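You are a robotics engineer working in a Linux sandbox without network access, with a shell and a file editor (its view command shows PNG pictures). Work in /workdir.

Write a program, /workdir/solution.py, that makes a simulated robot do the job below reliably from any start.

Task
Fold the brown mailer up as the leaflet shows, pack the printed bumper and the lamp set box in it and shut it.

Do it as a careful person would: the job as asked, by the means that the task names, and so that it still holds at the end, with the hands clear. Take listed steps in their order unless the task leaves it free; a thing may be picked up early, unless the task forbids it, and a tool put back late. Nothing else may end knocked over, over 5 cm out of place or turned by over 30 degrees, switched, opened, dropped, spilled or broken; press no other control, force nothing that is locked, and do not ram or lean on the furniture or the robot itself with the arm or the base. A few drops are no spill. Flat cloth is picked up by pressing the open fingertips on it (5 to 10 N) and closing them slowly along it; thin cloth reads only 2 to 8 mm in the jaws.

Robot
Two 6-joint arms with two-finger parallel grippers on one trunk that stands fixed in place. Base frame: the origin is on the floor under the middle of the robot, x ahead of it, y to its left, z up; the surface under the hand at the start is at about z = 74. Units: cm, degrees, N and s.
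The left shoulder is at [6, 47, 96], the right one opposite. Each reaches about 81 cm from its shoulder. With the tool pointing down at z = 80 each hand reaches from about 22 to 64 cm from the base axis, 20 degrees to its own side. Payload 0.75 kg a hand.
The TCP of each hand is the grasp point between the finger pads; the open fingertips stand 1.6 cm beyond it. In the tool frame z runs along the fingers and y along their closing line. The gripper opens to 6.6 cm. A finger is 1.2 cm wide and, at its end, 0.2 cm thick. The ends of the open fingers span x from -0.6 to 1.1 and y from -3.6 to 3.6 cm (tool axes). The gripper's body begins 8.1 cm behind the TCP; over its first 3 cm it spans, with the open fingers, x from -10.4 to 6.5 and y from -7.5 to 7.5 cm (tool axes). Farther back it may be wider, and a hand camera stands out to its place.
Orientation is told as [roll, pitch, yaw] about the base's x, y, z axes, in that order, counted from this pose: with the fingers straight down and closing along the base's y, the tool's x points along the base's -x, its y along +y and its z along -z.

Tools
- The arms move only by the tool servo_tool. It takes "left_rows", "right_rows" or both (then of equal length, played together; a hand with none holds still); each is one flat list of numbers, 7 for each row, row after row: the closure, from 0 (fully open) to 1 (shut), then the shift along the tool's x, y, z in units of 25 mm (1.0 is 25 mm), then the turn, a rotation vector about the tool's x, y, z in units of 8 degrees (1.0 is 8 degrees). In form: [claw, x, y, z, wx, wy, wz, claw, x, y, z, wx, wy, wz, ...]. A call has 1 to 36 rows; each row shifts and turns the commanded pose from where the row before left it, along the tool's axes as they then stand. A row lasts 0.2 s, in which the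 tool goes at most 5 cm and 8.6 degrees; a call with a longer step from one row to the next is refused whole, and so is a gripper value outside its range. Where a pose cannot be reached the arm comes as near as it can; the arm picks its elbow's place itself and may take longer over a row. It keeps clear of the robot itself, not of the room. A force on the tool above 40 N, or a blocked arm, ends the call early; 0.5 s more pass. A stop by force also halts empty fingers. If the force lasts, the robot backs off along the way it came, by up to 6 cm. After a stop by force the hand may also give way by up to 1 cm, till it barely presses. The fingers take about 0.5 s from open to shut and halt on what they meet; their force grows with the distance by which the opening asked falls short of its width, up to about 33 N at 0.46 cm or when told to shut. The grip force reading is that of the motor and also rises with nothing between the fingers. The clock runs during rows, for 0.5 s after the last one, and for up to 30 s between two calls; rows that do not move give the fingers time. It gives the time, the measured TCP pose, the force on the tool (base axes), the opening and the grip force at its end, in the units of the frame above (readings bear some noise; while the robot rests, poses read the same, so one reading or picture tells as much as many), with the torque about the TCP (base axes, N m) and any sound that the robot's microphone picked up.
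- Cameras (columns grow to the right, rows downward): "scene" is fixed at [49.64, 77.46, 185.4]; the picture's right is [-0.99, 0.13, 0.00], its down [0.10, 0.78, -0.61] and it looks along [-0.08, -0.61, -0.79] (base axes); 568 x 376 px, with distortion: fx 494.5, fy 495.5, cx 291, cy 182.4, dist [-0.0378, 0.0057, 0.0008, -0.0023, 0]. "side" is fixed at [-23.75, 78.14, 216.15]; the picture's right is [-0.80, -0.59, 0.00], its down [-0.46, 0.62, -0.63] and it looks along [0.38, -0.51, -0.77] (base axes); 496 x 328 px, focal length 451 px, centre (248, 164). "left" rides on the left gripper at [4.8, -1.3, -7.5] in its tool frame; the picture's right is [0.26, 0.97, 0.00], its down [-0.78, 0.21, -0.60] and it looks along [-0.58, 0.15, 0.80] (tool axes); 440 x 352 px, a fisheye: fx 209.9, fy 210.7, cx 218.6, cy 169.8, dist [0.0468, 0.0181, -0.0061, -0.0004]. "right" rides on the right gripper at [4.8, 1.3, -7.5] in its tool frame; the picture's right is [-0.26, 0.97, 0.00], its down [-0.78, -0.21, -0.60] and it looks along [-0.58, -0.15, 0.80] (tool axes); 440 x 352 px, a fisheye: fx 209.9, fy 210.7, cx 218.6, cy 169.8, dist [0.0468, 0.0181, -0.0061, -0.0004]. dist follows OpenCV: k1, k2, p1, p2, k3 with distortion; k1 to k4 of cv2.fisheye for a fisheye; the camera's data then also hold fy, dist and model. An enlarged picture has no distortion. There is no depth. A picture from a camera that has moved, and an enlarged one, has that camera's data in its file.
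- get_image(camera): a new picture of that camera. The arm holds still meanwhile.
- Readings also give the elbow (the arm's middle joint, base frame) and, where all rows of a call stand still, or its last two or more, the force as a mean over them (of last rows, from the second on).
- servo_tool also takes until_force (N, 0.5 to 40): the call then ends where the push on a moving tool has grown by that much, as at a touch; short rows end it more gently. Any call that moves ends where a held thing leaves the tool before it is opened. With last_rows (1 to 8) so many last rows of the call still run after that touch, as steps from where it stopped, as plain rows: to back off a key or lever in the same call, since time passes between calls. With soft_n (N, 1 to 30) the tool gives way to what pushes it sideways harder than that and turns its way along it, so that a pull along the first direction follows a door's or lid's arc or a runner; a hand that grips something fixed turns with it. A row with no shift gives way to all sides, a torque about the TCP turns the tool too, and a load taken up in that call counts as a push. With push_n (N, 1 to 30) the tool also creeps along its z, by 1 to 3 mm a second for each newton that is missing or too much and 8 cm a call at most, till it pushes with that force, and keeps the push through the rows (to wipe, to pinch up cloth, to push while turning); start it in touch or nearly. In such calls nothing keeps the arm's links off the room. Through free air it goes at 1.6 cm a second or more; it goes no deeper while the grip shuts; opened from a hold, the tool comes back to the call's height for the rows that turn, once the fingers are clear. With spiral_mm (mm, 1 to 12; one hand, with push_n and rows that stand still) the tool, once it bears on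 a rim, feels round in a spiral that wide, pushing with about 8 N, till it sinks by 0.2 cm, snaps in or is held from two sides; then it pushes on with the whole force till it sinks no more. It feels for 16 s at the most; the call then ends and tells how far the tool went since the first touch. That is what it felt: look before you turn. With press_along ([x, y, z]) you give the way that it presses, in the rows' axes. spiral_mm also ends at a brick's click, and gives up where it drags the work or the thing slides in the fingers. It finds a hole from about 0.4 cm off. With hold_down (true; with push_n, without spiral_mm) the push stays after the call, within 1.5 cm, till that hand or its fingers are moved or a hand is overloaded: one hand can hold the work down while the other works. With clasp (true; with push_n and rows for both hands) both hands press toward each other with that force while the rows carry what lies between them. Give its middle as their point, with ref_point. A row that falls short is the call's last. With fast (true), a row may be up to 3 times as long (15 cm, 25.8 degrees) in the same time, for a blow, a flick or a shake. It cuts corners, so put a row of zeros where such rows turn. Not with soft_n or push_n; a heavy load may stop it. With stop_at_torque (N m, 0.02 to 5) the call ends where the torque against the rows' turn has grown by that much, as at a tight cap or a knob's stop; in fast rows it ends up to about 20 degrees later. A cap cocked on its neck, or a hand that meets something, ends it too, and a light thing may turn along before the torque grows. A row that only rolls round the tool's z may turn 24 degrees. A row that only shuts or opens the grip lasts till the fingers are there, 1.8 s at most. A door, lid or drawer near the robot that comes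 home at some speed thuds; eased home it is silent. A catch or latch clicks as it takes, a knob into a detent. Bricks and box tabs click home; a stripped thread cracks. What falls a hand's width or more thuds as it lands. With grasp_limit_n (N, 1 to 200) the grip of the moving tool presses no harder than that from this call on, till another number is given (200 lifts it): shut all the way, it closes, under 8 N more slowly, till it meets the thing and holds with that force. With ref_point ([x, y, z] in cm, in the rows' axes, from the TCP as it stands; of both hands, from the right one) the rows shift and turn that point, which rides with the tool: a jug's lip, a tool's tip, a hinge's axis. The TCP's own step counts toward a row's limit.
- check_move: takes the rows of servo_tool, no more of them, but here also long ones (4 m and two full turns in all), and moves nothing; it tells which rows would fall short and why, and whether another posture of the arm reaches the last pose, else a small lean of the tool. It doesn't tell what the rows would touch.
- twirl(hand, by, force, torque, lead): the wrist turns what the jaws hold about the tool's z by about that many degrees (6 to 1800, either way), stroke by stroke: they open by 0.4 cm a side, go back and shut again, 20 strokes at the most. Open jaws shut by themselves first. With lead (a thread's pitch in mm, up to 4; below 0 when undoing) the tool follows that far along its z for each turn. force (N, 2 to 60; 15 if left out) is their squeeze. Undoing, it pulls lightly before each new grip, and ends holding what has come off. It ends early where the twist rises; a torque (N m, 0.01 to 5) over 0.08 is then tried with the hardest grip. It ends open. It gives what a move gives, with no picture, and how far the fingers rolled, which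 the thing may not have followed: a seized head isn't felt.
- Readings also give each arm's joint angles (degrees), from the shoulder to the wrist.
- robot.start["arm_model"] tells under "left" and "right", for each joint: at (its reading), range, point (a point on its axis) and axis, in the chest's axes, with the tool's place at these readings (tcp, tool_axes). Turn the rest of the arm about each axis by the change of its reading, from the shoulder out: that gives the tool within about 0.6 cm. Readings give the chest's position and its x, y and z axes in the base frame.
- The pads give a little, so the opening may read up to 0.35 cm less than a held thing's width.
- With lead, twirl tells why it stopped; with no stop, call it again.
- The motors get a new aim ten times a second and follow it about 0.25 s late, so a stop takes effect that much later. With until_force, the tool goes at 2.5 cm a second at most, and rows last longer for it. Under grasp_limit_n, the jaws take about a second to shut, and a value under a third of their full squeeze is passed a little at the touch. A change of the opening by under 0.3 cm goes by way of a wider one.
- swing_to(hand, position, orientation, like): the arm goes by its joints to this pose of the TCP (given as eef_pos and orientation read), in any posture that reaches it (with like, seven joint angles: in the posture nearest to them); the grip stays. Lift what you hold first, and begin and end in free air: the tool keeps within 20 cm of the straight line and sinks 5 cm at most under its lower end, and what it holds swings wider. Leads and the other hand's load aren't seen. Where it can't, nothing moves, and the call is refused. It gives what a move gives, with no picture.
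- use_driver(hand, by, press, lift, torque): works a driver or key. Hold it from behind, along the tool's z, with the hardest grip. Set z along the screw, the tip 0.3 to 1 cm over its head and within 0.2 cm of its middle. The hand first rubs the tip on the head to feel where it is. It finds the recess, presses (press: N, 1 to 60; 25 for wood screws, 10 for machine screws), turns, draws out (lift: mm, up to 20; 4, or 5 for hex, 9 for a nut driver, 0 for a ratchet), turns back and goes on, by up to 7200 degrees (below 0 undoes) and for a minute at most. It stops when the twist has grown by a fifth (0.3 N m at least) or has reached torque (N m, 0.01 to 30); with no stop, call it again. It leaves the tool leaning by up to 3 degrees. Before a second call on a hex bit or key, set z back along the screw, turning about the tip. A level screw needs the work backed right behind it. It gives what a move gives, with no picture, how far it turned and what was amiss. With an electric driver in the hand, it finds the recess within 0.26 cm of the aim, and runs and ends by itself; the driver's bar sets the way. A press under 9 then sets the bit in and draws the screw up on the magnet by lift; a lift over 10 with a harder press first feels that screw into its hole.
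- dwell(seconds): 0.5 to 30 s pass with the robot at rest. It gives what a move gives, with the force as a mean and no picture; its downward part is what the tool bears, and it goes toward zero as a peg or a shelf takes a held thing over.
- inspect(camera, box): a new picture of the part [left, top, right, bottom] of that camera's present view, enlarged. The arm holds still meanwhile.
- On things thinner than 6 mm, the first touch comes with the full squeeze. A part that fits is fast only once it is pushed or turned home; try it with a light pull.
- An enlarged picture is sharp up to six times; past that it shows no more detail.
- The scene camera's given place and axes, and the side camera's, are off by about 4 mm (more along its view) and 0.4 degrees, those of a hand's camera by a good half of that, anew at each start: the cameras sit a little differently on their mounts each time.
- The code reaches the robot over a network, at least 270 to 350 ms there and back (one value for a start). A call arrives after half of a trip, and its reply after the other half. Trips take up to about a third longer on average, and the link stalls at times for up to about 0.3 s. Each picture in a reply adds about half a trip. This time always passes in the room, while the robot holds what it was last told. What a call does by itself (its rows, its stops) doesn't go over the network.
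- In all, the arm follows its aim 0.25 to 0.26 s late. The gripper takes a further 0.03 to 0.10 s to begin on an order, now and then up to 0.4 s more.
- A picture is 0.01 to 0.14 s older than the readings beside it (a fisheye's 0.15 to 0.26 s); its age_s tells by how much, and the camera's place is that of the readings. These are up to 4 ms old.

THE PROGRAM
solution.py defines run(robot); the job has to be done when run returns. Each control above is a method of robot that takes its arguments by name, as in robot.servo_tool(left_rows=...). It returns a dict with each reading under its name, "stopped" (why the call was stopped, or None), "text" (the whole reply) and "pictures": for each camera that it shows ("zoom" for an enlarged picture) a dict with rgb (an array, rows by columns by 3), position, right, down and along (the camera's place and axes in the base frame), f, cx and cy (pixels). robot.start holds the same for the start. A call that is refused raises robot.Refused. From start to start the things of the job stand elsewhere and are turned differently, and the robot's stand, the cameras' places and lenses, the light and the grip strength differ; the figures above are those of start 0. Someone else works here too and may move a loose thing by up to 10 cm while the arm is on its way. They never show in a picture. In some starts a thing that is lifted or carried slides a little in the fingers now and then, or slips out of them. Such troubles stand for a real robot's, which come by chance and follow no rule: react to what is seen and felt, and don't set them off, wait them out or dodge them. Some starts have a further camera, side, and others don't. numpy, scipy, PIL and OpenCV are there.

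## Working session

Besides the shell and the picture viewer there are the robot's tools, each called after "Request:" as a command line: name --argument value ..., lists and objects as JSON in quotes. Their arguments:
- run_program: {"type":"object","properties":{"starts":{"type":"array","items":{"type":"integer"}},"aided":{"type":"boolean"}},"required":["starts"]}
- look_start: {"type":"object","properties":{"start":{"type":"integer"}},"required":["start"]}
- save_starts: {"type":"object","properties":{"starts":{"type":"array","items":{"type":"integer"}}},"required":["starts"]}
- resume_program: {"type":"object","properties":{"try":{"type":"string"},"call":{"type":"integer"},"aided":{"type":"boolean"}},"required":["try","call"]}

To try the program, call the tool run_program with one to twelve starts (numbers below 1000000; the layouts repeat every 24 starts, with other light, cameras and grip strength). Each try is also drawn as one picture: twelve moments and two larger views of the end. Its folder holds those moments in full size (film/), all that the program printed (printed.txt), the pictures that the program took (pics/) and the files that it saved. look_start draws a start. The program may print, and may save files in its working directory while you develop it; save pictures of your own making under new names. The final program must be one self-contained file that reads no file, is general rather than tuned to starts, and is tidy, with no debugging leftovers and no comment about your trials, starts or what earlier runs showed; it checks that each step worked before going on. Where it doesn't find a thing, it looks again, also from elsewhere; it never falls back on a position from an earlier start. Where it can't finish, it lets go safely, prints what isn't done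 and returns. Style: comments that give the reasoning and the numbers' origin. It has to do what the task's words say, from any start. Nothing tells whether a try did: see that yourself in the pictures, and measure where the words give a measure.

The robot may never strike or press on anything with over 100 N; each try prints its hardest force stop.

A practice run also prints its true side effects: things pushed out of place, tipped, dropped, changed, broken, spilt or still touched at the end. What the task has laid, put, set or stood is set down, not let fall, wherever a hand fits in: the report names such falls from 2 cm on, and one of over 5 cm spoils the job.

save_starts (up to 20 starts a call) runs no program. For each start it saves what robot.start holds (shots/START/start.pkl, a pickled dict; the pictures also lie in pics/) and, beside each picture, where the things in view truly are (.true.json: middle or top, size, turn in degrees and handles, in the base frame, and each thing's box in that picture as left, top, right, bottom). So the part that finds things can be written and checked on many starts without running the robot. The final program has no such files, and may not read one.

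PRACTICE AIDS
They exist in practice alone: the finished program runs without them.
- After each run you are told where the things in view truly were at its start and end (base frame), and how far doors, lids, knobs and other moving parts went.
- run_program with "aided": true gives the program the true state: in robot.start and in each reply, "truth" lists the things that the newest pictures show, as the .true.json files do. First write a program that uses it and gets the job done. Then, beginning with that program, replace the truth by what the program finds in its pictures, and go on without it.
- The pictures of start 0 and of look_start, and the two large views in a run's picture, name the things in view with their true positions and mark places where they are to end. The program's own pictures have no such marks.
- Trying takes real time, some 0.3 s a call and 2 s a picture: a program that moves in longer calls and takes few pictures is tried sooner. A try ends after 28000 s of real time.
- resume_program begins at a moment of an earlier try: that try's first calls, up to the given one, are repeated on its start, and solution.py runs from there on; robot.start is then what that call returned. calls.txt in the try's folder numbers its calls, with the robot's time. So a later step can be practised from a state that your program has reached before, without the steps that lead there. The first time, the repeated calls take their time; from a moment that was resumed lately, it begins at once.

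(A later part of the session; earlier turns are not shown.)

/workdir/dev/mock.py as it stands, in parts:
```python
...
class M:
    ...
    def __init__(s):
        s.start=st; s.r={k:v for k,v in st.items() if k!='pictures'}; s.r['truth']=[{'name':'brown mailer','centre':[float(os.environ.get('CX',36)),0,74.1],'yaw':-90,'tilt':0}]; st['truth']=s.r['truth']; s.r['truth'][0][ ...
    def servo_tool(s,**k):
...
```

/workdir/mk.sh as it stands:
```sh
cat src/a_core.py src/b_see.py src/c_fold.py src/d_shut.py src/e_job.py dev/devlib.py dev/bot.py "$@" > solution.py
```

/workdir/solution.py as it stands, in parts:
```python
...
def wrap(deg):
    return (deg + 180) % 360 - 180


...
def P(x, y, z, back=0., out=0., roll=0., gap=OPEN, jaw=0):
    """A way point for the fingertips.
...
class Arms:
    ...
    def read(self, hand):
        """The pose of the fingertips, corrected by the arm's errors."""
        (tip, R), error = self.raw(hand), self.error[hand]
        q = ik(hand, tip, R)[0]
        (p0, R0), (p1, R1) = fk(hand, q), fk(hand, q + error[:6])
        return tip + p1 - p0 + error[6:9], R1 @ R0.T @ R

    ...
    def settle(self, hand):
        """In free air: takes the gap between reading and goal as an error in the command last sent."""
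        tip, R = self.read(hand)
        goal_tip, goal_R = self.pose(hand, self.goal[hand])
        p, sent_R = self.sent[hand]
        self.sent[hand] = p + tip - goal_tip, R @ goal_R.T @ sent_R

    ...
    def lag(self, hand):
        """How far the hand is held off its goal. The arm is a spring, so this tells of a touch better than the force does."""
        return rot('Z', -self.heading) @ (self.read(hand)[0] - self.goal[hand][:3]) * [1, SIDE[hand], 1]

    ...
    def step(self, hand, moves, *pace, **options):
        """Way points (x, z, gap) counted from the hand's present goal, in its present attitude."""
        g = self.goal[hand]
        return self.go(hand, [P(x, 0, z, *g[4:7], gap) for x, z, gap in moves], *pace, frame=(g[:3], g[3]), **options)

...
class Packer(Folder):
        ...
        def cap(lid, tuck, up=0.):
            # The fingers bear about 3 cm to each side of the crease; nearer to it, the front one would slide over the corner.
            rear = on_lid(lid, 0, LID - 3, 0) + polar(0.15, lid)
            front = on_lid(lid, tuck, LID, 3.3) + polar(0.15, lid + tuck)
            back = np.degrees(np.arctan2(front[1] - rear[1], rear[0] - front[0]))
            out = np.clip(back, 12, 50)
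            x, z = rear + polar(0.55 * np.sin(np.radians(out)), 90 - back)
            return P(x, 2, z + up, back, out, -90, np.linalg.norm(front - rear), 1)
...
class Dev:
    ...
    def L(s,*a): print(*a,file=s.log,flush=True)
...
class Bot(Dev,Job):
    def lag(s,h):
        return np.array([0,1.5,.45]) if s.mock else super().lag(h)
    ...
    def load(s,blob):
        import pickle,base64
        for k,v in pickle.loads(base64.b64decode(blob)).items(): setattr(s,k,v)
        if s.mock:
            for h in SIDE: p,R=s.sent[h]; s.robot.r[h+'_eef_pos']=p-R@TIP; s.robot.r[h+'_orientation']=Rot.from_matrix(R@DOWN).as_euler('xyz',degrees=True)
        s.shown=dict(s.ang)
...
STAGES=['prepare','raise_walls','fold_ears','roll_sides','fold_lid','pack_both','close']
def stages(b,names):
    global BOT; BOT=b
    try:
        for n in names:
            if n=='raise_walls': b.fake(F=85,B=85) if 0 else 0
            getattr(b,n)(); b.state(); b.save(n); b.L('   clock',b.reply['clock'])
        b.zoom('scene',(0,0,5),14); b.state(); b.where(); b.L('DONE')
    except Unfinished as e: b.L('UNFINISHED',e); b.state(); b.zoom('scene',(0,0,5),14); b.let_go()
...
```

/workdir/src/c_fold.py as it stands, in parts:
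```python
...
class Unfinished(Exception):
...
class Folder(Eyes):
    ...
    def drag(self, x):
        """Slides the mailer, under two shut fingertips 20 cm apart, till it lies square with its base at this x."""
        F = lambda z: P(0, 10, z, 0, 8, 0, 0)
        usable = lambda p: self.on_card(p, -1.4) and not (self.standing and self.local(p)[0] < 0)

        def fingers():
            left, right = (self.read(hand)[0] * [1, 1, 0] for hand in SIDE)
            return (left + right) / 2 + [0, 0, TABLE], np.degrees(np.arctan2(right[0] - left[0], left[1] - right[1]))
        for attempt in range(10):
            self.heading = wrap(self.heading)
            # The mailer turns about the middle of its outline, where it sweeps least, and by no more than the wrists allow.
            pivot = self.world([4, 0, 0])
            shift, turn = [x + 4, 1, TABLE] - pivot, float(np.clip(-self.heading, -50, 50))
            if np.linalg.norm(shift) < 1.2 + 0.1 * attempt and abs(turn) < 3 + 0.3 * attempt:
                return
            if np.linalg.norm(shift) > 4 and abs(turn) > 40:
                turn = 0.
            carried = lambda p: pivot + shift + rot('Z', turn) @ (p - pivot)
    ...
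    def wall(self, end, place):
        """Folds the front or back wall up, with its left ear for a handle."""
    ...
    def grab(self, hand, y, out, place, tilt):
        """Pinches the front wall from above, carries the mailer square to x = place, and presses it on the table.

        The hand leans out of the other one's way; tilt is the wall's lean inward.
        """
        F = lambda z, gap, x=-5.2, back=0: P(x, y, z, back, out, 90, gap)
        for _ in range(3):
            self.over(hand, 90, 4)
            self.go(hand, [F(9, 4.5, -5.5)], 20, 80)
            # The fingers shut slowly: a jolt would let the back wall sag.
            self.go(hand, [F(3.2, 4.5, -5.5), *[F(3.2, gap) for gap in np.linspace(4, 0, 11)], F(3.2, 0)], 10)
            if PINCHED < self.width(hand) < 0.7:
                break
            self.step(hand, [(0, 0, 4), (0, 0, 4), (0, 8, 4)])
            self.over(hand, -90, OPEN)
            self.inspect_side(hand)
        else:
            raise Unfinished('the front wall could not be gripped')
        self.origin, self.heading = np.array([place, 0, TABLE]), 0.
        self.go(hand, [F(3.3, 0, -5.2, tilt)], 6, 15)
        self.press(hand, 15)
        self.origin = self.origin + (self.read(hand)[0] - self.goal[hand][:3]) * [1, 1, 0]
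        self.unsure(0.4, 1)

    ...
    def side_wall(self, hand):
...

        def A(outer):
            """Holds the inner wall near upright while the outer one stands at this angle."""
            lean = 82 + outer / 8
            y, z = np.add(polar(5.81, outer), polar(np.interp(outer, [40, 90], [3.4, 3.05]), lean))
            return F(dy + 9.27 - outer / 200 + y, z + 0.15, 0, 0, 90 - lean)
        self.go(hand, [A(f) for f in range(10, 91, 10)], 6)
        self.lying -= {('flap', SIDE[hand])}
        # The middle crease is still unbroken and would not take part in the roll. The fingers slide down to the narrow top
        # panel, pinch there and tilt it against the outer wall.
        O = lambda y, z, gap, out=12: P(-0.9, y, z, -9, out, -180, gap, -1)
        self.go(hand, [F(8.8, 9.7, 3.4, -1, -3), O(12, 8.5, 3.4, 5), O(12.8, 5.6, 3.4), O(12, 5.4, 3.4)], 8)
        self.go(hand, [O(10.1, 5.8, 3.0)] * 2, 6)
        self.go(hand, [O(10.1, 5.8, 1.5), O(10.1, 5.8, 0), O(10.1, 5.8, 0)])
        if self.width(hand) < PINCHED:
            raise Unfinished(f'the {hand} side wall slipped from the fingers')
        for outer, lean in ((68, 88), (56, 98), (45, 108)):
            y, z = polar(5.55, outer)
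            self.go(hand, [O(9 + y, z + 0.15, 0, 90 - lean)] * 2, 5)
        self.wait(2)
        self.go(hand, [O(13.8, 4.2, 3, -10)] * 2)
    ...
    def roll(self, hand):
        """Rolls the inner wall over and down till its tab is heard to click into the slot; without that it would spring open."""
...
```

```bash
cd /workdir && mkdir -p old/068 && cp src/*.py old/068/ && python3 - <<'E'
p='src/c_fold.py'; s=open(p).read()
old=s[s.index("        # The middle crease is still unbroken"):s.index("        self.go(hand, [O(10.1, 5.8, 3.0)] * 2, 6)")]
new='''        # The middle crease is still unbroken and would not take part in the roll. The fingers pinch the narrow top panel and tilt
        # it against the outer wall. They come down beyond where that wall springs back to (Y = 13.3), so as not to snag on it.
        O = lambda y, z, gap, out=12: P(-0.9, y, z, -9, out, -180, gap, -1)
        self.go(hand, [F(8.8, 9.7, 3.4, -1, -3), O(12, 9, 3.4, 5), O(14.2, 8, 3.6), O(14.2, 4.6, 3.6), O(12, 5.2, 3.4)], 8)
'''
s=s.replace(old,new)
old=s[s.index("        for _ in range(3):\n            # It wipes"):]
new='''        lead = [inner(7.6, 6.8, 2.8), inner(7.2, 6.0, 2.4)]
        for _ in range(4):
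            # It wipes down close to the ridge, which folds the top panel first; the outer finger backs the outer wall.
            wipe = lead + [inner(7.15, 5.2, 2.2), inner(7.1, 4.4, 2.0, 10), outer(3.2, 2.3, 5), outer(2.4, 2.7, 2), outer(1.8, 2.9, 0)]
            if all(self.go(hand, [p, p], 4) and self.lag(hand)[2] < 1.2 for p in wipe):
                # The fingers close gently on the foot and draw it down, which takes the tab to the slot.
                for gaps in ((2.5, 2.0, 1.6, 1.2, 0.8), (1.3, 0.8), (1.3, 0.8)):
                    for gap in gaps:
                        self.go(hand, [outer(1.8, gap, 2)] * 3, 4)
                    self.go(hand, [outer(1.3, 0.75, -2), outer(0.7, 0.75, -6), outer(0.7, 0.75, -6)], 3)
                    if self.clicks:
                        break
                    self.step(hand, [(0, 0, 1.3)] * 3)
                self.go(hand, [astride(1.2, 3, out=-4)] * 2)
            self.go(hand, [astride(7.5, 3), astride(7.5, 0)], 10)
            self.settle(hand)
            # A press on the ridge seats the tab.
            self.go(hand, [on_top(7.3)])
            self.go(hand, [on_top(5.6)] * 2, 3)
            self.go(hand, [on_top(8), astride(9, 3, 16, 12)], 10)
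            if self.clicks:
                return
            # Sprung open, the wall is too limp to be pushed by its inner half; the outer finger brings it back and stays behind it.
            self.go(hand, [outer(7, 6, 18, 15.5), outer(3.8, 6, 18, 14.5), outer(4.4, 5, 18, 11), outer(5.2, 3.4, 18, 9.2)], 6)
            lead = [outer(5.2, 2.5, 18, 9.0), outer(5.0, 2.2, 16, 9.1)]
        raise Unfinished(f'the {hand} side wall has not clicked home')
'''
s=s.replace(old,new); open(p,'w').write(s)
E
cat > dev/sab.py <<'E'
# sabotage to exercise the retries; mode by layout heading
class Sab(Bot):
    def __init__(s,robot):
        super().__init__(robot); s.mode=MODES.get(round(wrap(s.true[1])),'') if not s.mock else 'all'; s.L('MODE',s.mode); s.cnt={}
    def go(s,hand,path,*a,**k):
        f=sys._getframe(1); name=f.f_code.co_name; line=f.f_lineno-f.f_code.co_firstlineno
        import linecache; src=SRC[f.f_lineno-1]
        def first(key,n=1):
            s.cnt[key]=s.cnt.get(key,0)+1
            if s.cnt[key]<=n: s.L('   SKIP',key); return True
        if 't' in s.mode and name=='side_wall' and hand=='right' and 'O(9 + y' in src and first('tilt',3): return True
        if 'T' in s.mode and name=='side_wall' and hand=='left' and 'O(9 + y' in src and first('tiltL',3): return True
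        if 'd' in s.mode and name=='roll' and hand=='left' and ('outer(1.3, 0.75' in src and first('drag',3) or 'on_top(5.6)' in src and first('seat')): return True
        if 'D' in s.mode and name=='roll' and hand=='right' and ('outer(1.3, 0.75' in src and first('dragR',3) or 'on_top(5.6)' in src and first('seatR')): return True
        if 's' in s.mode and name=='shut' and '[cap(lid, tuck)]' in src and first('curl',6): return True
        return super().go(hand,path,*a,**k)
def run(robot):
    stages(Sab(robot),STAGES)
E
cat > mks.sh <<'E'
# mks.sh "{heading:mode}"
sh mk.sh dev/sab.py
python3 - "$1" <<'P'
import sys
s=open('solution.py').read()
open('solution.py','w').write(s+'\nMODES=%s\nSRC=%r\n'%(sys.argv[1],[l if any(k in l for k in('O(9 + y','outer(1.3','on_top(5.6','cap(lid, tuck)')) else '' for l in s.split('\n')]))
P
E
sh mks.sh "{-6:'tds',13:'DT',5:'tds',-3:'DTs'}" && python3 dev/mock.py 6; grep -c SKIP /tmp/mock/log.txt; for s in 15 19 4 2 3 11; do grep -c "drag:41" runs/068_start$s/log.txt; done; python3 -c "
import json
for n in (6,7,22,21,16):
    t=json.load(open(__import__('glob').glob(f'shots/{n}/pics/*scene*.true.json')[0])); t=t['things'] if isinstance(t,dict) else t
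    print(n,[x['yaw']+90 for x in t if x['name']=='brown mailer'])"
```

```text
216 roll:13   HH 2.0 cam/rail@0/2
0
8
5
8
4
5
3
6 [-6.0]
7 [13.0]
22 [5.0]
21 [-3.0]
16 [13.0]
```

```bash
cd /workdir && sed -i "s/if not s.mock else 'all'/if not s.mock else 'tdsDT'/" dev/sab.py && sed -i 's/for attempt in range(10):\n            self.heading = wrap/X/' src/c_fold.py && python3 - <<'E'
p='/workdir/src/c_fold.py'; s=open(p).read()
s=s.replace("        for attempt in range(10):\n            self.heading = wrap(self.heading)","        for attempt in range(14):\n            self.heading = wrap(self.heading)")
open(p,'w').write(s)
E
sh mks.sh "{-6:'tds',13:'DT',5:'tds',-3:'DTs'}"; sed "s/s.r\['text'\]='click'/s.r['text']=''/" dev/mock.py > /tmp/mock2.py; python3 /tmp/mock2.py 6; python3 dev/mock.py 6;  grep -c SKIP /tmp/mock/log.txt; grep -E "drag:41|^[0-9]+ look . ok" runs/068_start4/log.txt | head -40 | cut -c1-170
```

```text
213 roll:13   HH 2.0 cam/rail@0/2
237 roll:13   HH 2.0 cam/rail@0/2
265 roll:13   HH 2.0 cam/rail@0/2
293 roll:13   HH 2.0 cam/rail@0/2
213 roll:13   HH 2.0 cam/rail@0/2
16
8 look l ok q0.73 n128 m-0.5,-0.3,0.1 r-0.3,-1.1,-1.4 |box -0.2,-0.2 0.3
8 look r ok q0.80 n111 m0.5,0.2,-0.5 r-0.3,-1.9,3.3 |box 0.0,-0.3 1.2
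11 look l ok q0.72 n133 m0.0,0.1,0.1 r0.0,-0.0,0.1 |box 0.1,-0.3 1.3
11 look r ok q0.82 n113 m-0.0,-0.1,-0.1 r0.1,-0.0,0.2 |box 0.0,-0.4 1.3
16 drag:41 |l 8.3,4.6,9.5 e0.1,0.1,-0.5 F-1,3,-9 w0.02 |r -9.6,-4.8,9.9 e-0.1,-0.1,-0.1 F-3,2,-8 w0.00 |box 1.0,0.0 2
18 look l ok q0.82 n84 m-0.4,-1.1,-0.2 r-0.7,-0.4,-1.2 |box -0.1,0.0 0.5
18 look r ok q0.86 n70 m0.4,-0.1,0.1 r0.2,0.4,0.8 |box 0.1,-0.2 0.9
23 drag:41 |l 7.6,8.0,9.4 e-0.3,0.1,-0.6 F-1,3,-9 w0.02 |r -4.4,-8.0,9.9 e0.1,-0.1,-0.1 F-2,-1,-9 w0.00 |box 2.5,-2.2 28
27 look l ok q0.82 n86 m0.2,0.4,0.0 r0.1,0.2,0.9 |box 0.1,-0.1 1.4
27 look r ok q0.86 n71 m-0.1,-0.1,0.2 r-0.3,-0.0,-0.1 |box -0.0,-0.1 1.5
32 drag:41 |l 3.5,9.6,9.6 e-0.2,-0.2,-0.4 F-2,1,-10 w0.02 |r -2.9,-9.2,9.9 e0.1,-0.2,-0.1 F-3,-1,-7 w0.00 |box 2.1,-1.2 22
36 look l ok q0.81 n93 m-1.0,0.3,0.0 r0.1,-0.5,0.7 |box 0.1,-0.1 1.6
36 look r ok q0.81 n78 m0.1,0.0,0.1 r-0.4,-0.3,-0.4 |box 0.1,-0.1 1.5
41 drag:41 |l 2.2,9.9,9.7 e-0.3,-0.0,-0.3 F-4,1,-9 w0.02 |r -0.9,-9.9,9.9 e0.1,-0.2,-0.1 F-1,-2,-8 w0.00 |box 1.7,-0.7 12
43 look l ok q0.85 n97 m-0.1,-0.2,-0.1 r0.1,0.0,0.0 |box 0.0,-0.3 1.2
43 look r ok q0.80 n87 m0.0,0.2,0.1 r-0.0,0.2,-0.3 |box 0.1,-0.1 1.1
48 drag:41 |l 1.4,9.5,9.6 e-0.1,0.0,-0.4 F-2,2,-9 w0.02 |r 0.1,-10.6,9.8 e0.1,-0.1,-0.2 F-2,-2,-9 w0.00 |box 1.1,-0.4 7
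50 look l ok q0.80 n101 m0.1,0.3,0.0 r-0.1,-0.2,-6.4 |box 0.1,-0.1 1.4
50 look r ok q0.77 n84 m-0.1,-0.1,0.1 r0.0,0.1,-0.1 |box 0.1,-0.1 1.3
55 drag:41 |l 2.1,9.2,9.7 e-0.1,0.1,-0.3 F-1,1,-9 w0.02 |r 1.4,-11.0,9.9 e0.0,-0.1,-0.1 F-2,-2,-8 w0.00 |box 0.7,-0.3 5
57 look l ok q0.82 n91 m0.0,0.0,-0.1 r-0.0,-0.0,-4.4 |box 0.0,-0.1 1.2
57 look r ok q0.75 n83 m-0.1,0.1,-0.0 r-0.2,-0.3,-0.3 |box 0.0,-0.0 1.0
75 look l ok q0.76 n140 m-0.1,-0.0,-0.0 r0.0,-0.4,0.1 |box 0.0,-0.1 1.2
75 look r ok q0.84 n126 m-0.3,0.3,-0.2 r-0.2,-0.8,-0.1 |box -0.1,0.1 1.0
80 drag:41 |l 1.9,9.4,9.1 e-0.2,0.1,-0.9 F-3,1,-9 w0.02 |r 1.7,-10.8,9.9 e0.1,-0.1,-0.1 F-2,-2,-7 w0.00 |box 0.5,-0.2 4
82 look l ok q0.77 n86 m-0.0,0.1,-0.0 r-0.2,-0.3,-3.4 |box 0.0,-0.0 1.1
82 look r ok q0.77 n81 m-0.0,-0.0,-0.0 r0.1,-0.1,-0.1 |box -0.0,-0.0 1.0
85 look l ok q0.78 n122 m0.0,-0.1,-0.0 r-0.0,-0.2,-0.1 |box -0.0,-0.1 1.1
85 look r ok q0.82 n114 m-0.2,0.3,-0.0 r-0.2,-0.6,0.0 |box -0.1,0.0 0.9
88 look l ok q0.77 n100 m-0.1,-0.0,-0.1 r-0.7,-0.3,-0.3 |box -0.0,0.1 0.6
88 look r ok q0.84 n87 m0.1,-0.1,-0.1 r0.2,-0.4,-0.1 |box 0.0,0.0 0.7
91 look l ok q0.77 n106 m-0.0,0.2,0.0 r-0.5,-0.3,-0.1 |box -0.0,0.1 0.8
91 look r ok q0.82 n98 m-0.1,-0.0,-0.1 r0.6,0.2,0.1 |box -0.1,0.1 0.6
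94 look l ok q0.65 n54 m0.0,0.1,0.1 r-0.1,-0.4,-0.1 |box -0.2,0.1 0.6
94 look r ok q0.72 n55 m-0.2,-0.2,0.0 r0.5,0.1,0.2 |box -0.2,0.0 0.6
97 look l ok q0.77 n143 m-0.0,-0.0,-0.1 r-0.4,-0.5,0.3 |box -0.2,0.1 0.7
97 look r ok q0.78 n140 m-0.2,0.2,0.1 r0.1,-0.4,-0.2 |box -0.3,0.1 0.5
100 look l ok q0.84 n94 m-0.2,0.1,-0.1 r0.1,0.4,-0.4 |box -0.3,0.1 0.4
100 look r ok q0.87 n91 m-0.0,-0.0,0.1 r-0.0,-0.0,-0.2 |box -0.3,0.1 0.4
103 look l ok q0.65 n115 m-0.1,0.1,-0.0 r-0.3,0.1,0.3 |box -0.3,0.1 0.4
```

```bash
cd /workdir && grep -E "drag:" runs/068_start4/log.txt | head -36 | cut -c1-170; echo; grep -E "drag:" runs/068_start15/log.txt | head -24 | cut -c1-170
```

```text
12 drag:25 |l 8.2,4.6,0.4 e-0.2,0.0,0.4 F2,-1,16 w0.02 |r -9.6,-4.7,-0.2 e-0.3,-0.0,-0.2 F-0,-1,8 w0.00 |box -0.0,-0.4 1
13 drag:25 |l 8.2,4.6,0.4 e-0.2,0.0,0.5 F3,7,17 w0.02 |r -9.6,-4.7,-0.2 e-0.2,-0.1,0.5 F-24,5,17 w0.00 |box -0.0,-0.4 1
14 drag:33 |l 1.4,0.8,0.4 e0.4,-0.3,0.5 F11,18,11 w0.02 |r -16.3,-8.0,-0.1 e0.5,0.0,0.5 F16,-5,-2 w0.00 |box -5.8,-3.5 1
15 drag:33 |l 0.6,0.9,0.4 e0.5,-0.5,0.5 F9,14,11 w0.02 |r -16.9,-8.1,-0.1 e0.5,-0.1,0.5 F16,-5,-3 w0.00 |box -6.4,-3.4 1
16 drag:41 |l 8.3,4.6,9.5 e0.1,0.1,-0.5 F-1,3,-9 w0.02 |r -9.6,-4.8,9.9 e-0.1,-0.1,-0.1 F-3,2,-8 w0.00 |box 1.0,0.0 2
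19 drag:25 |l 7.9,7.9,0.2 e-0.1,0.0,0.2 F2,2,14 w0.02 |r -4.6,-7.9,-0.1 e-0.1,0.0,-0.1 F-3,2,8 w0.00 |box 0.1,-0.2 1
20 drag:25 |l 7.9,7.9,0.2 e-0.1,0.0,0.5 F4,6,17 w0.02 |r -4.5,-7.9,-0.1 e-0.1,0.0,0.5 F-20,7,15 w0.00 |box 0.1,-0.2 1
21 drag:33 |l 10.5,2.2,0.3 e-1.1,0.2,0.6 F-1,19,11 w0.02 |r -7.9,0.9,-0.1 e0.5,-0.4,0.5 F17,-5,-2 w0.00 |box 0.2,-0.6 -21
22 drag:33 |l 10.8,1.8,0.3 e-1.1,0.1,0.6 F1,23,12 w0.02 |r -7.8,1.2,-0.1 e0.3,-0.7,0.5 F-18,-2,13 w0.00 |box 0.3,-0.7 -22
23 drag:41 |l 7.6,8.0,9.4 e-0.3,0.1,-0.6 F-1,3,-9 w0.02 |r -4.4,-8.0,9.9 e0.1,-0.1,-0.1 F-2,-1,-9 w0.00 |box 2.5,-2.2 28
28 drag:25 |l 3.7,9.8,0.3 e-0.1,0.0,0.3 F1,3,13 w0.02 |r -3.0,-9.0,-0.0 e-0.1,0.0,-0.0 F-2,2,8 w0.00 |box -0.0,-0.1 2
29 drag:25 |l 3.7,9.8,0.2 e-0.1,0.0,0.5 F1,13,16 w0.02 |r -3.0,-9.0,-0.1 e-0.1,0.0,0.5 F-15,-1,16 w0.00 |box -0.0,-0.1 2
30 drag:33 |l 7.5,8.7,0.3 e-0.8,-0.4,0.5 F-6,18,10 w0.02 |r -8.3,-1.4,-0.0 e0.6,-0.2,0.5 F16,1,-2 w0.00 |box -0.2,1.3 -16
31 drag:33 |l 7.7,8.7,0.3 e-0.9,-0.4,0.6 F-5,8,6 w0.02 |r -8.4,-0.9,-0.0 e0.5,-0.4,0.5 F-5,-4,3 w0.00 |box -0.2,1.4 -17
32 drag:41 |l 3.5,9.6,9.6 e-0.2,-0.2,-0.4 F-2,1,-10 w0.02 |r -2.9,-9.2,9.9 e0.1,-0.2,-0.1 F-3,-1,-7 w0.00 |box 2.1,-1.2 22
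37 drag:25 |l 2.5,9.9,0.3 e-0.1,-0.0,0.3 F-0,5,14 w0.02 |r -1.0,-9.7,-0.0 e-0.1,0.0,-0.0 F2,1,8 w0.00 |box 0.1,-0.1 1
38 drag:25 |l 2.5,9.9,0.2 e-0.1,-0.0,0.5 F-2,8,18 w0.02 |r -1.0,-9.7,-0.1 e-0.0,0.0,0.5 F-18,-7,15 w0.00 |box 0.1,-0.1 1
39 drag:33 |l 4.0,9.6,0.3 e-0.5,-0.6,0.5 F-9,15,10 w0.02 |r -5.1,-7.1,-0.0 e0.6,-0.1,0.5 F16,6,-2 w0.00 |box -0.2,0.3 -8
40 drag:33 |l 4.2,9.7,0.3 e-0.5,-0.7,0.6 F-11,14,10 w0.02 |r -5.7,-6.3,0.0 e0.4,0.1,0.5 F7,4,-4 w0.00 |box -0.2,0.5 -10
41 drag:41 |l 2.2,9.9,9.7 e-0.3,-0.0,-0.3 F-4,1,-9 w0.02 |r -0.9,-9.9,9.9 e0.1,-0.2,-0.1 F-1,-2,-8 w0.00 |box 1.7,-0.7 12
44 drag:25 |l 1.6,9.4,0.2 e-0.2,-0.1,0.2 F-0,2,12 w0.02 |r -0.0,-10.5,-0.0 e-0.0,-0.0,-0.0 F-2,-1,8 w0.00 |box 0.0,-0.2 1
45 drag:25 |l 1.6,9.4,0.2 e-0.2,-0.1,0.5 F-5,8,17 w0.02 |r 0.0,-10.5,-0.0 e-0.0,-0.0,0.5 F-11,-7,16 w0.00 |box 0.0,-0.2 1
46 drag:33 |l 1.7,9.3,0.2 e-0.2,-0.5,0.5 F-12,14,11 w0.02 |r -2.5,-9.6,0.0 e0.7,-0.1,0.5 F15,9,-2 w0.00 |box -0.2,-0.1 -2
47 drag:33 |l 1.8,9.5,0.2 e-0.2,-0.5,0.5 F10,-18,-3 w0.02 |r -3.2,-9.1,0.1 e0.5,0.0,0.6 F15,9,-3 w0.00 |box -0.4,0.1 -3
48 drag:41 |l 1.4,9.5,9.6 e-0.1,0.0,-0.4 F-2,2,-9 w0.02 |r 0.1,-10.6,9.8 e0.1,-0.1,-0.2 F-2,-2,-9 w0.00 |box 1.1,-0.4 7
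51 drag:25 |l 2.2,9.0,0.3 e-0.2,-0.2,0.3 F-0,2,12 w0.02 |r 1.3,-10.9,0.0 e-0.1,-0.1,0.0 F-3,-1,8 w0.00 |box 0.1,-0.1 1
52 drag:25 |l 2.2,9.0,0.2 e-0.2,-0.2,0.5 F-5,6,15 w0.02 |r 1.3,-10.9,-0.0 e-0.1,-0.1,0.5 F-10,-8,16 w0.00 |box 0.1,-0.1 1
53 drag:33 |l 2.3,9.0,0.3 e-0.1,-0.4,0.5 F-14,13,10 w0.02 |r 0.1,-10.4,0.1 e0.6,0.0,0.5 F15,9,-3 w0.00 |box -0.1,-0.1 0
54 drag:33 |l 2.3,8.9,0.3 e-0.0,-0.4,0.5 F-4,2,9 w0.02 |r -0.6,-10.3,0.0 e0.6,0.0,0.5 F16,10,-1 w0.00 |box -0.1,0.0 -1
55 drag:41 |l 2.1,9.2,9.7 e-0.1,0.1,-0.3 F-1,1,-9 w0.02 |r 1.4,-11.0,9.9 e0.0,-0.1,-0.1 F-2,-2,-8 w0.00 |box 0.7,-0.3 5
76 drag:25 |l 2.1,9.4,0.2 e-0.2,0.3,0.2 F-6,10,20 w0.02 |r 1.6,-10.8,0.0 e0.1,0.0,0.0 F2,3,8 w0.00 |box 0.0,0.0 1
77 drag:25 |l 2.1,9.4,0.2 e-0.2,0.3,0.5 F-11,17,24 w0.02 |r 1.7,-10.9,-0.0 e0.1,-0.0,0.5 F-8,-9,16 w0.00 |box 0.0,0.0 1
78 drag:33 |l 2.1,9.4,0.2 e-0.1,-0.1,0.5 F-1,-2,2 w0.02 |r 0.7,-10.5,0.0 e0.6,-0.1,0.5 F14,9,-1 w0.00 |box -0.1,0.0 -0
79 drag:33 |l 2.1,9.4,0.2 e0.1,-0.3,0.5 F9,-12,4 w0.02 |r 0.2,-10.3,0.0 e0.6,-0.1,0.5 F15,10,-3 w0.00 |box -0.1,0.0 -0
80 drag:41 |l 1.9,9.4,9.1 e-0.2,0.1,-0.9 F-3,1,-9 w0.02 |r 1.7,-10.8,9.9 e0.1,-0.1,-0.1 F-2,-2,-7 w0.00 |box 0.5,-0.2 4
149 drag:25 |l 1.4,8.4,0.2 e0.1,0.1,0.2 F1,1,13 w0.01 |r 0.1,-11.6,0.2 e-0.1,0.1,0.2 F-4,-4,13 w0.01 |box -0.3,0.2 0

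12 drag:25 |l 0.9,-10.2,0.2 e0.1,-0.3,0.2 F1,-9,19 w0.01 |r 12.2,6.4,0.1 e0.1,-0.1,0.1 F8,2,11 w0.01 |box -0.1,-0.0 -0
13 drag:25 |l 0.9,-10.2,0.2 e0.1,-0.3,0.5 F2,-12,23 w0.01 |r 12.2,6.4,0.1 e0.1,-0.1,0.5 F14,6,16 w0.01 |box -0.1,-0.0 -0
14 drag:33 |l 3.1,-6.2,0.3 e-1.0,0.1,0.5 F-4,-17,14 w0.01 |r 15.1,10.0,0.2 e-0.4,-0.2,0.5 F-16,-5,-4 w0.01 |box 2.4,3.8 -1
15 drag:33 |l 4.3,-6.4,0.3 e-0.8,0.2,0.5 F-6,14,-0 w0.01 |r 15.5,10.2,0.2 e-0.3,-0.1,0.6 F-13,-3,-2 w0.01 |box 3.0,3.4 1
16 drag:41 |l 0.6,-10.3,9.8 e-0.3,-0.1,-0.2 F-1,-1,-9 w0.01 |r 12.2,6.5,10.0 e-0.0,0.1,-0.0 F1,0,-8 w0.01 |box -0.3,-0.3 0
19 drag:25 |l -3.2,-6.3,0.3 e-0.2,-0.2,0.3 F2,-9,14 w0.01 |r 14.5,3.6,0.1 e0.1,-0.1,0.1 F2,1,9 w0.01 |box -0.0,0.0 -1
20 drag:25 |l -3.3,-6.3,0.2 e-0.2,-0.2,0.5 F4,-19,17 w0.01 |r 14.5,3.6,0.1 e0.1,-0.1,0.5 F7,4,16 w0.01 |box -0.0,0.0 -1
21 drag:33 |l 3.7,-8.8,0.3 e-0.6,0.4,0.6 F-4,17,-1 w0.01 |r 7.9,9.4,0.1 e-0.0,-1.0,0.5 F19,-1,8 w0.01 |box -1.0,-1.5 29
22 drag:33 |l 5.0,-8.8,0.3 e-0.2,0.3,0.6 F-1,-15,4 w0.01 |r 7.8,9.9,0.1 e-0.2,-0.8,0.5 F12,-1,7 w0.01 |box -0.9,-1.3 30
23 drag:41 |l -3.4,-6.1,9.8 e-0.3,0.1,-0.2 F-1,-1,-9 w0.01 |r 14.3,3.5,9.9 e-0.1,-0.1,-0.1 F1,-1,-8 w0.01 |box -0.2,3.3 -22
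28 drag:25 |l -5.1,-2.7,0.2 e-0.2,-0.2,0.2 F-6,-18,15 w0.01 |r 15.2,-3.3,0.2 e0.1,-0.2,0.2 F2,-0,11 w0.01 |box -0.1,-0.0 -1
29 drag:25 |l -5.1,-2.6,0.2 e-0.3,-0.2,0.5 F-8,-22,19 w0.01 |r 15.2,-3.3,0.2 e0.0,-0.2,0.5 F14,-3,15 w0.01 |box -0.1,-0.0 -1
30 drag:33 |l 0.7,-9.0,0.3 e-0.4,0.7,0.6 F5,16,-1 w0.01 |r 13.9,4.4,0.2 e-0.5,-0.7,0.5 F14,-11,8 w0.01 |box -0.2,-0.8 24
31 drag:33 |l 1.7,-9.9,0.3 e-0.3,0.4,0.6 F0,5,-4 w0.01 |r 14.1,4.7,0.1 e-0.5,-0.5,0.5 F7,-7,7 w0.01 |box -0.0,-1.0 25
32 drag:41 |l -5.1,-2.3,9.7 e-0.2,0.3,-0.3 F-2,0,-9 w0.01 |r 14.9,-3.4,9.8 e-0.1,-0.1,-0.2 F1,-1,-7 w0.01 |box 1.5,4.2 -26
37 drag:25 |l -5.2,2.6,0.2 e-0.3,-0.1,0.2 F-9,-9,14 w0.01 |r 12.7,-6.9,0.1 e-0.0,-0.2,0.1 F2,-1,10 w0.01 |box -0.1,0.0 -1
38 drag:25 |l -5.2,2.7,0.2 e-0.3,-0.0,0.5 F-18,-18,18 w0.01 |r 12.7,-6.9,0.0 e-0.0,-0.2,0.5 F12,-10,15 w0.01 |box -0.1,0.0 -1
39 drag:33 |l -3.8,-7.0,0.3 e0.0,0.7,0.6 F12,11,-1 w0.01 |r 13.8,-0.7,0.0 e-0.9,-0.5,0.5 F8,-17,10 w0.01 |box -0.5,-1.3 26
40 drag:33 |l -3.2,-7.6,0.3 e0.1,0.7,0.6 F-14,-6,5 w0.01 |r 14.2,-0.3,0.1 e-0.7,-0.2,0.5 F8,-15,9 w0.01 |box -0.1,-1.5 28
41 drag:41 |l -5.1,3.0,9.8 e-0.1,0.3,-0.2 F-1,0,-8 w0.01 |r 12.4,-6.8,9.7 e-0.2,-0.0,-0.3 F-1,-1,-7 w0.01 |box 2.1,3.8 -23
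46 drag:25 |l -3.4,5.8,0.2 e-0.3,0.0,0.2 F-9,-3,13 w0.01 |r 7.9,-11.1,0.1 e-0.1,-0.2,0.1 F3,-3,10 w0.01 |box -0.2,0.1 -0
47 drag:25 |l -3.4,5.8,0.2 e-0.2,0.1,0.5 F-22,-8,17 w0.01 |r 7.9,-11.1,0.1 e-0.1,-0.2,0.5 F6,-13,17 w0.01 |box -0.1,0.2 -0
48 drag:33 |l -5.7,-3.8,0.3 e0.4,0.7,0.6 F16,5,-1 w0.01 |r 12.9,-6.6,0.1 e-1.0,0.1,0.5 F-2,-18,8 w0.01 |box -0.2,-2.3 30
49 drag:33 |l -5.6,-4.8,0.3 e0.3,0.7,0.6 F-11,2,8 w0.01 |r 13.5,-6.9,0.1 e-0.6,-0.1,0.5 F-6,16,-2 w0.01 |box 0.1,-2.8 31
```

Request:
run_program --starts '[6,7,22,21,11,19,0,5,8,18]' --aided true

```text
start 6: the program ran to its end; ended at 960 s after 485 calls; force stops 1, the hardest at 40 N; side effects: none; picture: runs/069_start6/film.png
truly, at the start (base frame, cm): brown mailer middle [37.9, 1.3, 74.1], turned -96.0 degrees; printed bumper middle [34.1, 37.4, 74.8], turned 142.0 degrees; brown mailer inside top [38.3, 1.2, 74.3], turned -96.0 degrees; lamp set box middle [33.4, -26.6, 74.9], turned -78.0 degrees; brown mailer right wall top middle [36.3, -13.6, 74.1], turned to -0.0 degrees (shut 90.0, open 0.0); brown mailer right outer wall middle [36.7, -10.4, 74.1], turned to -0.0 degrees (shut 90.0, open 0.0); brown mailer right inner wall middle [36.0, -16.7, 74.1], turned to -0.0 degrees (shut 90.0, open 0.0); brown mailer right front ear middle [28.9, -8.6, 74.1], turned to -0.0 degrees (shut 90.0, open 0.0); brown mailer left front ear middle [31.1, 12.8, 74.1], turned to -0.0 degrees (shut 90.0, open 0.0); brown mailer left wall top middle [39.4, 16.2, 74.1], turned to -0.0 degrees (shut 90.0, open 0.0); brown mailer left outer wall middle [39.1, 13.0, 74.1], turned to -0.0 degrees (shut 90.0, open 0.0); brown mailer left inner wall middle [39.7, 19.3, 74.1], turned to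 -0.0 degrees (shut 90.0, open 0.0); brown mailer right back ear middle [44.6, -10.2, 74.1], turned to 0.0 degrees (shut 90.0, open 0.0); brown mailer front wall middle [29.9, 2.1, 74.1], turned to 0.0 degrees (shut 90.0, open 0.0); brown mailer left back ear middle [46.9, 11.2, 74.1], turned to 0.0 degrees (shut 90.0, open 0.0); brown mailer back wall middle [45.9, 0.5, 74.1], turned to -0.0 degrees (shut 90.0, open 0.0)
truly, at the end (base frame, cm): brown mailer middle [38.2, -0.6, 74.1], turned -91.0 degrees; printed bumper middle [36.6, -0.8, 75.1], turned 89.0 degrees; brown mailer inside top [38.6, -0.6, 74.3], turned -91.0 degrees; lamp set box middle [40.2, -3.0, 75.2], turned -91.0 degrees; brown mailer left wall top middle [38.4, 7.9, 80.0], turned to 81.3 degrees (shut 90.0, open 0.0); brown mailer left lid wing middle [38.1, 7.0, 81.1], turned to 93.7 degrees (shut 90.0, open 0.0); brown mailer left outer wall middle [38.4, 8.3, 77.1], turned to 89.6 degrees (shut 90.0, open 0.0); brown mailer left inner wall middle [38.4, 7.6, 77.2], turned to 97.9 degrees (shut 90.0, open 0.0); brown mailer right lid wing middle [37.9, -8.3, 81.1], turned to 89.1 degrees (shut 90.0, open 0.0); brown mailer right wall top middle [38.1, -9.1, 80.0], turned to 89.1 degrees (shut 90.0, open 0.0); brown mailer right outer wall middle [38.1, -9.4, 77.1], turned to 89.5 degrees (shut 90.0, open 0.0); brown mailer right inner wall middle [38.1, -8.7, 77.1], turned to 90.2 degrees (shut 90.0, open 0.0); brown mailer tuck flap middle [32.7, -0.5, 85.2], turned to 46.8 degrees (shut 90.0, open 0.0); brown mailer lid middle [39.3, -0.6, 82.8], turned to 54.6 degrees (shut 90.0, open 0.0); brown mailer front wall middle [33.2, -0.5, 77.0], turned to 91.3 degrees (shut 90.0, open 0.0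); brown mailer back wall middle [43.4, -0.7, 77.1], turned to 90.4 degrees (shut 90.0, open 0.0)
truly, parts that move: brown mailer right wall top turns from 90 (shut) to 0 (open) degrees: -0 at the start, -0.7 to 98.1 on the way, 89.1 at the end; brown mailer right outer wall turns from 90 (shut) to 0 (open) degrees: -0 at the start, -10.6 to 92.6 on the way, 89.5 at the end; brown mailer right inner wall turns from 90 (shut) to 0 (open) degrees: -0 at the start, -0 to 109.9 on the way, 90.2 at the end; brown mailer right front ear turns from 90 (shut) to 0 (open) degrees: -0 at the start, -6.9 to 172 on the way, 89.5 at the end; brown mailer left front ear turns from 90 (shut) to 0 (open) degrees: -0 at the start, -38.7 to 172 on the way, 89.5 at the end; brown mailer left wall top turns from 90 (shut) to 0 (open) degrees: -0 at the start, -0.3 to 97.3 on the way, 81.3 at the end; brown mailer left outer wall turns from 90 (shut) to 0 (open) degrees: -0 at the start, -0 to 90.6 on the way, 89.6 at the end; brown mailer left inner wall turns from 90 (shut) to 0 (open) degrees: -0 at the start, -0 to 109 on the way, 97.9 at the end

start 7: the program ran to its end; ended at 839 s after 419 calls; force stops 0; side effects: none; picture: runs/069_start7/film.png
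truly, at the start (base frame, cm): brown mailer middle [35.4, 0.2, 74.1], turned -77.0 degrees; printed bumper middle [50.4, 33.4, 74.8], turned 136.0 degrees; brown mailer inside top [35.8, 0.2, 74.3], turned -77.0 degrees; lamp set box middle [35.5, -34.4, 74.9], turned -30.0 degrees; brown mailer left wall top middle [32.1, 14.8, 74.1], turned to -0.0 degrees (shut 90.0, open 0.0); brown mailer left inner wall middle [31.4, 17.8, 74.1], turned to -0.0 degrees (shut 90.0, open 0.0); brown mailer left outer wall middle [32.8, 11.6, 74.1], turned to -0.0 degrees (shut 90.0, open 0.0); brown mailer left front ear middle [25.3, 8.8, 74.1], turned to -0.0 degrees (shut 90.0, open 0.0); brown mailer left back ear middle [40.7, 12.4, 74.1], turned to 0.0 degrees (shut 90.0, open 0.0); brown mailer right front ear middle [30.1, -12.1, 74.1], turned to -0.0 degrees (shut 90.0, open 0.0); brown mailer right wall top middle [38.8, -14.4, 74.1], turned to -0.0 degrees (shut 90.0, open 0.0); brown mailer right outer wall middle [38.1, -11.3, 74.1], turned to -0.0 degrees (shut 90.0, open 0.0); brown mailer right inner wall middle [39.5, -17.5, 74.1], turned to -0.0 degrees (shut 90.0, open 0.0); brown mailer left lid wing middle [48.8, 13.3, 74.1], turned to 0.0 degrees (shut 90.0, open 0.0); brown mailer front wall middle [27.6, -1.6, 74.1], turned to 0.0 degrees (shut 90.0, open 0.0); brown mailer back wall middle [43.3, 2.0, 74.1], turned to -0.0 degrees (shut 90.0, open 0.0)
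truly, at the end (base frame, cm): brown mailer middle [38.5, -0.7, 74.1], turned -87.0 degrees; printed bumper middle [36.9, -1.1, 75.1], turned 94.0 degrees; brown mailer inside top [38.9, -0.7, 74.3], turned -87.0 degrees; lamp set box middle [40.9, -3.1, 75.2], turned 92.0 degrees; brown mailer left wall top middle [38.1, 7.8, 80.0], turned to 81.3 degrees (shut 90.0, open 0.0); brown mailer left outer wall middle [38.1, 8.2, 77.1], turned to 89.6 degrees (shut 90.0, open 0.0); brown mailer left inner wall middle [38.1, 7.4, 77.2], turned to 97.9 degrees (shut 90.0, open 0.0); brown mailer right wall top middle [38.9, -9.2, 80.0], turned to 80.8 degrees (shut 90.0, open 0.0); brown mailer left lid wing middle [38.2, 6.9, 77.6], turned to 92.3 degrees (shut 90.0, open 0.0); brown mailer left back ear middle [40.9, 7.9, 76.9], turned to 89.5 degrees (shut 90.0, open 0.0); brown mailer right front ear middle [36.0, -9.3, 76.9], turned to 89.8 degrees (shut 90.0, open 0.0); brown mailer right outer wall middle [38.9, -9.5, 77.1], turned to 89.6 degrees (shut 90.0, open 0.0); brown mailer right inner wall middle [38.9, -8.8, 77.2], turned to 98.4 degrees (shut 90.0, open 0.0); brown mailer right lid wing middle [38.9, -8.0, 77.6], turned to 99.8 degrees (shut 90.0, open 0.0); brown mailer lid middle [38.5, -0.7, 79.7], turned to 91.3 degrees (shut 90.0, open 0.0); brown mailer back wall middle [43.6, -0.5, 77.1], turned to 91.3 degrees (shut 90.0, open 0.0)
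truly, parts that move: brown mailer left wall top turns from 90 (shut) to 0 (open) degrees: -0 at the start, -0.2 to 98.3 on the way, 81.3 at the end; brown mailer left inner wall turns from 90 (shut) to 0 (open) degrees: -0 at the start, -0 to 108.9 on the way, 97.9 at the end; brown mailer left outer wall turns from 90 (shut) to 0 (open) degrees: -0 at the start, -0 to 91.5 on the way, 89.6 at the end; brown mailer left front ear turns from 90 (shut) to 0 (open) degrees: -0 at the start, -38.3 to 172 on the way, 89.5 at the end; brown mailer left back ear turns from 90 (shut) to 0 (open) degrees: 0 at the start, -75.3 to 172 on the way, 89.5 at the end; brown mailer right front ear turns from 90 (shut) to 0 (open) degrees: -0 at the start, -6.7 to 172 on the way, 89.8 at the end; brown mailer right wall top turns from 90 (shut) to 0 (open) degrees: -0 at the start, -0.6 to 97.2 on the way, 80.8 at the end; brown mailer right outer wall turns from 90 (shut) to 0 (open) degrees: -0 at the start, -9 to 90.8 on the way, 89.6 at the end

start 22: the program ran to its end; ended at 935 s after 464 calls; force stops 0; side effects: none; picture: runs/069_start22/film.png
truly, at the start (base frame, cm): brown mailer middle [36.4, -5.0, 74.1], turned -85.0 degrees; printed bumper middle [44.6, 24.8, 74.8], turned -161.0 degrees; brown mailer inside top [36.8, -5.0, 74.3], turned -85.0 degrees; lamp set box middle [45.7, -35.9, 74.9], turned 173.0 degrees; brown mailer left wall top middle [35.1, 9.9, 74.1], turned to -0.0 degrees (shut 90.0, open 0.0); brown mailer left outer wall middle [35.4, 6.7, 74.1], turned to -0.0 degrees (shut 90.0, open 0.0); brown mailer left inner wall middle [34.8, 13.1, 74.1], turned to -0.0 degrees (shut 90.0, open 0.0); brown mailer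 left front ear middle [27.6, 5.0, 74.1], turned to -0.0 degrees (shut 90.0, open 0.0); brown mailer left back ear middle [43.4, 6.4, 74.1], turned to 0.0 degrees (shut 90.0, open 0.0); brown mailer front wall middle [28.4, -5.7, 74.1], turned to 0.0 degrees (shut 90.0, open 0.0); brown mailer back wall middle [44.5, -4.3, 74.1], turned to -0.0 degrees (shut 90.0, open 0.0); brown mailer left lid wing middle [51.5, 6.2, 74.1], turned to 0.0 degrees (shut 90.0, open 0.0); brown mailer right front ear middle [29.5, -16.4, 74.1], turned to -0.0 degrees (shut 90.0, open 0.0); brown mailer right outer wall middle [37.4, -16.7, 74.1], turned to -0.0 degrees (shut 90.0, open 0.0); brown mailer right wall top middle [37.7, -19.9, 74.1], turned to -0.0 degrees (shut 90.0, open 0.0); brown mailer lid middle [52.3, -3.6, 74.1], turned to -0.0 degrees (shut 90.0, open 0.0)
truly, at the end (base frame, cm): brown mailer middle [38.8, 0.7, 74.1], turned -95.0 degrees; printed bumper middle [37.1, 0.6, 75.1], turned 83.0 degrees; brown mailer inside top [39.2, 0.6, 74.3], turned -95.0 degrees; lamp set box middle [40.7, -2.0, 75.2], turned -96.0 degrees; brown mailer left lid wing middle [39.2, 8.3, 81.1], turned to 90.9 degrees (shut 90.0, open 0.0); brown mailer left wall top middle [39.6, 9.2, 80.0], turned to 81.2 degrees (shut 90.0, open 0.0); brown mailer left outer wall middle [39.6, 9.5, 77.1], turned to 89.6 degrees (shut 90.0, open 0.0); brown mailer left inner wall middle [39.6, 8.8, 77.2], turned to 98.0 degrees (shut 90.0, open 0.0); brown mailer right wall top middle [38.0, -7.8, 80.0], turned to 82.9 degrees (shut 90.0, open 0.0); brown mailer right lid wing middle [37.8, -6.6, 81.1], turned to 99.8 degrees (shut 90.0, open 0.0); brown mailer tuck flap middle [33.2, 1.2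, 85.5], turned to 39.8 degrees (shut 90.0, open 0.0); brown mailer right outer wall middle [38.0, -8.1, 77.1], turned to 89.6 degrees (shut 90.0, open 0.0); brown mailer right inner wall middle [38.1, -7.4, 77.2], turned to 96.4 degrees (shut 90.0, open 0.0); brown mailer lid middle [39.7, 0.6, 82.8], turned to 53.5 degrees (shut 90.0, open 0.0); brown mailer front wall middle [33.7, 1.2, 77.0], turned to 90.8 degrees (shut 90.0, open 0.0); brown mailer back wall middle [43.9, 0.2, 77.1], turned to 91.3 degrees (shut 90.0, open 0.0)
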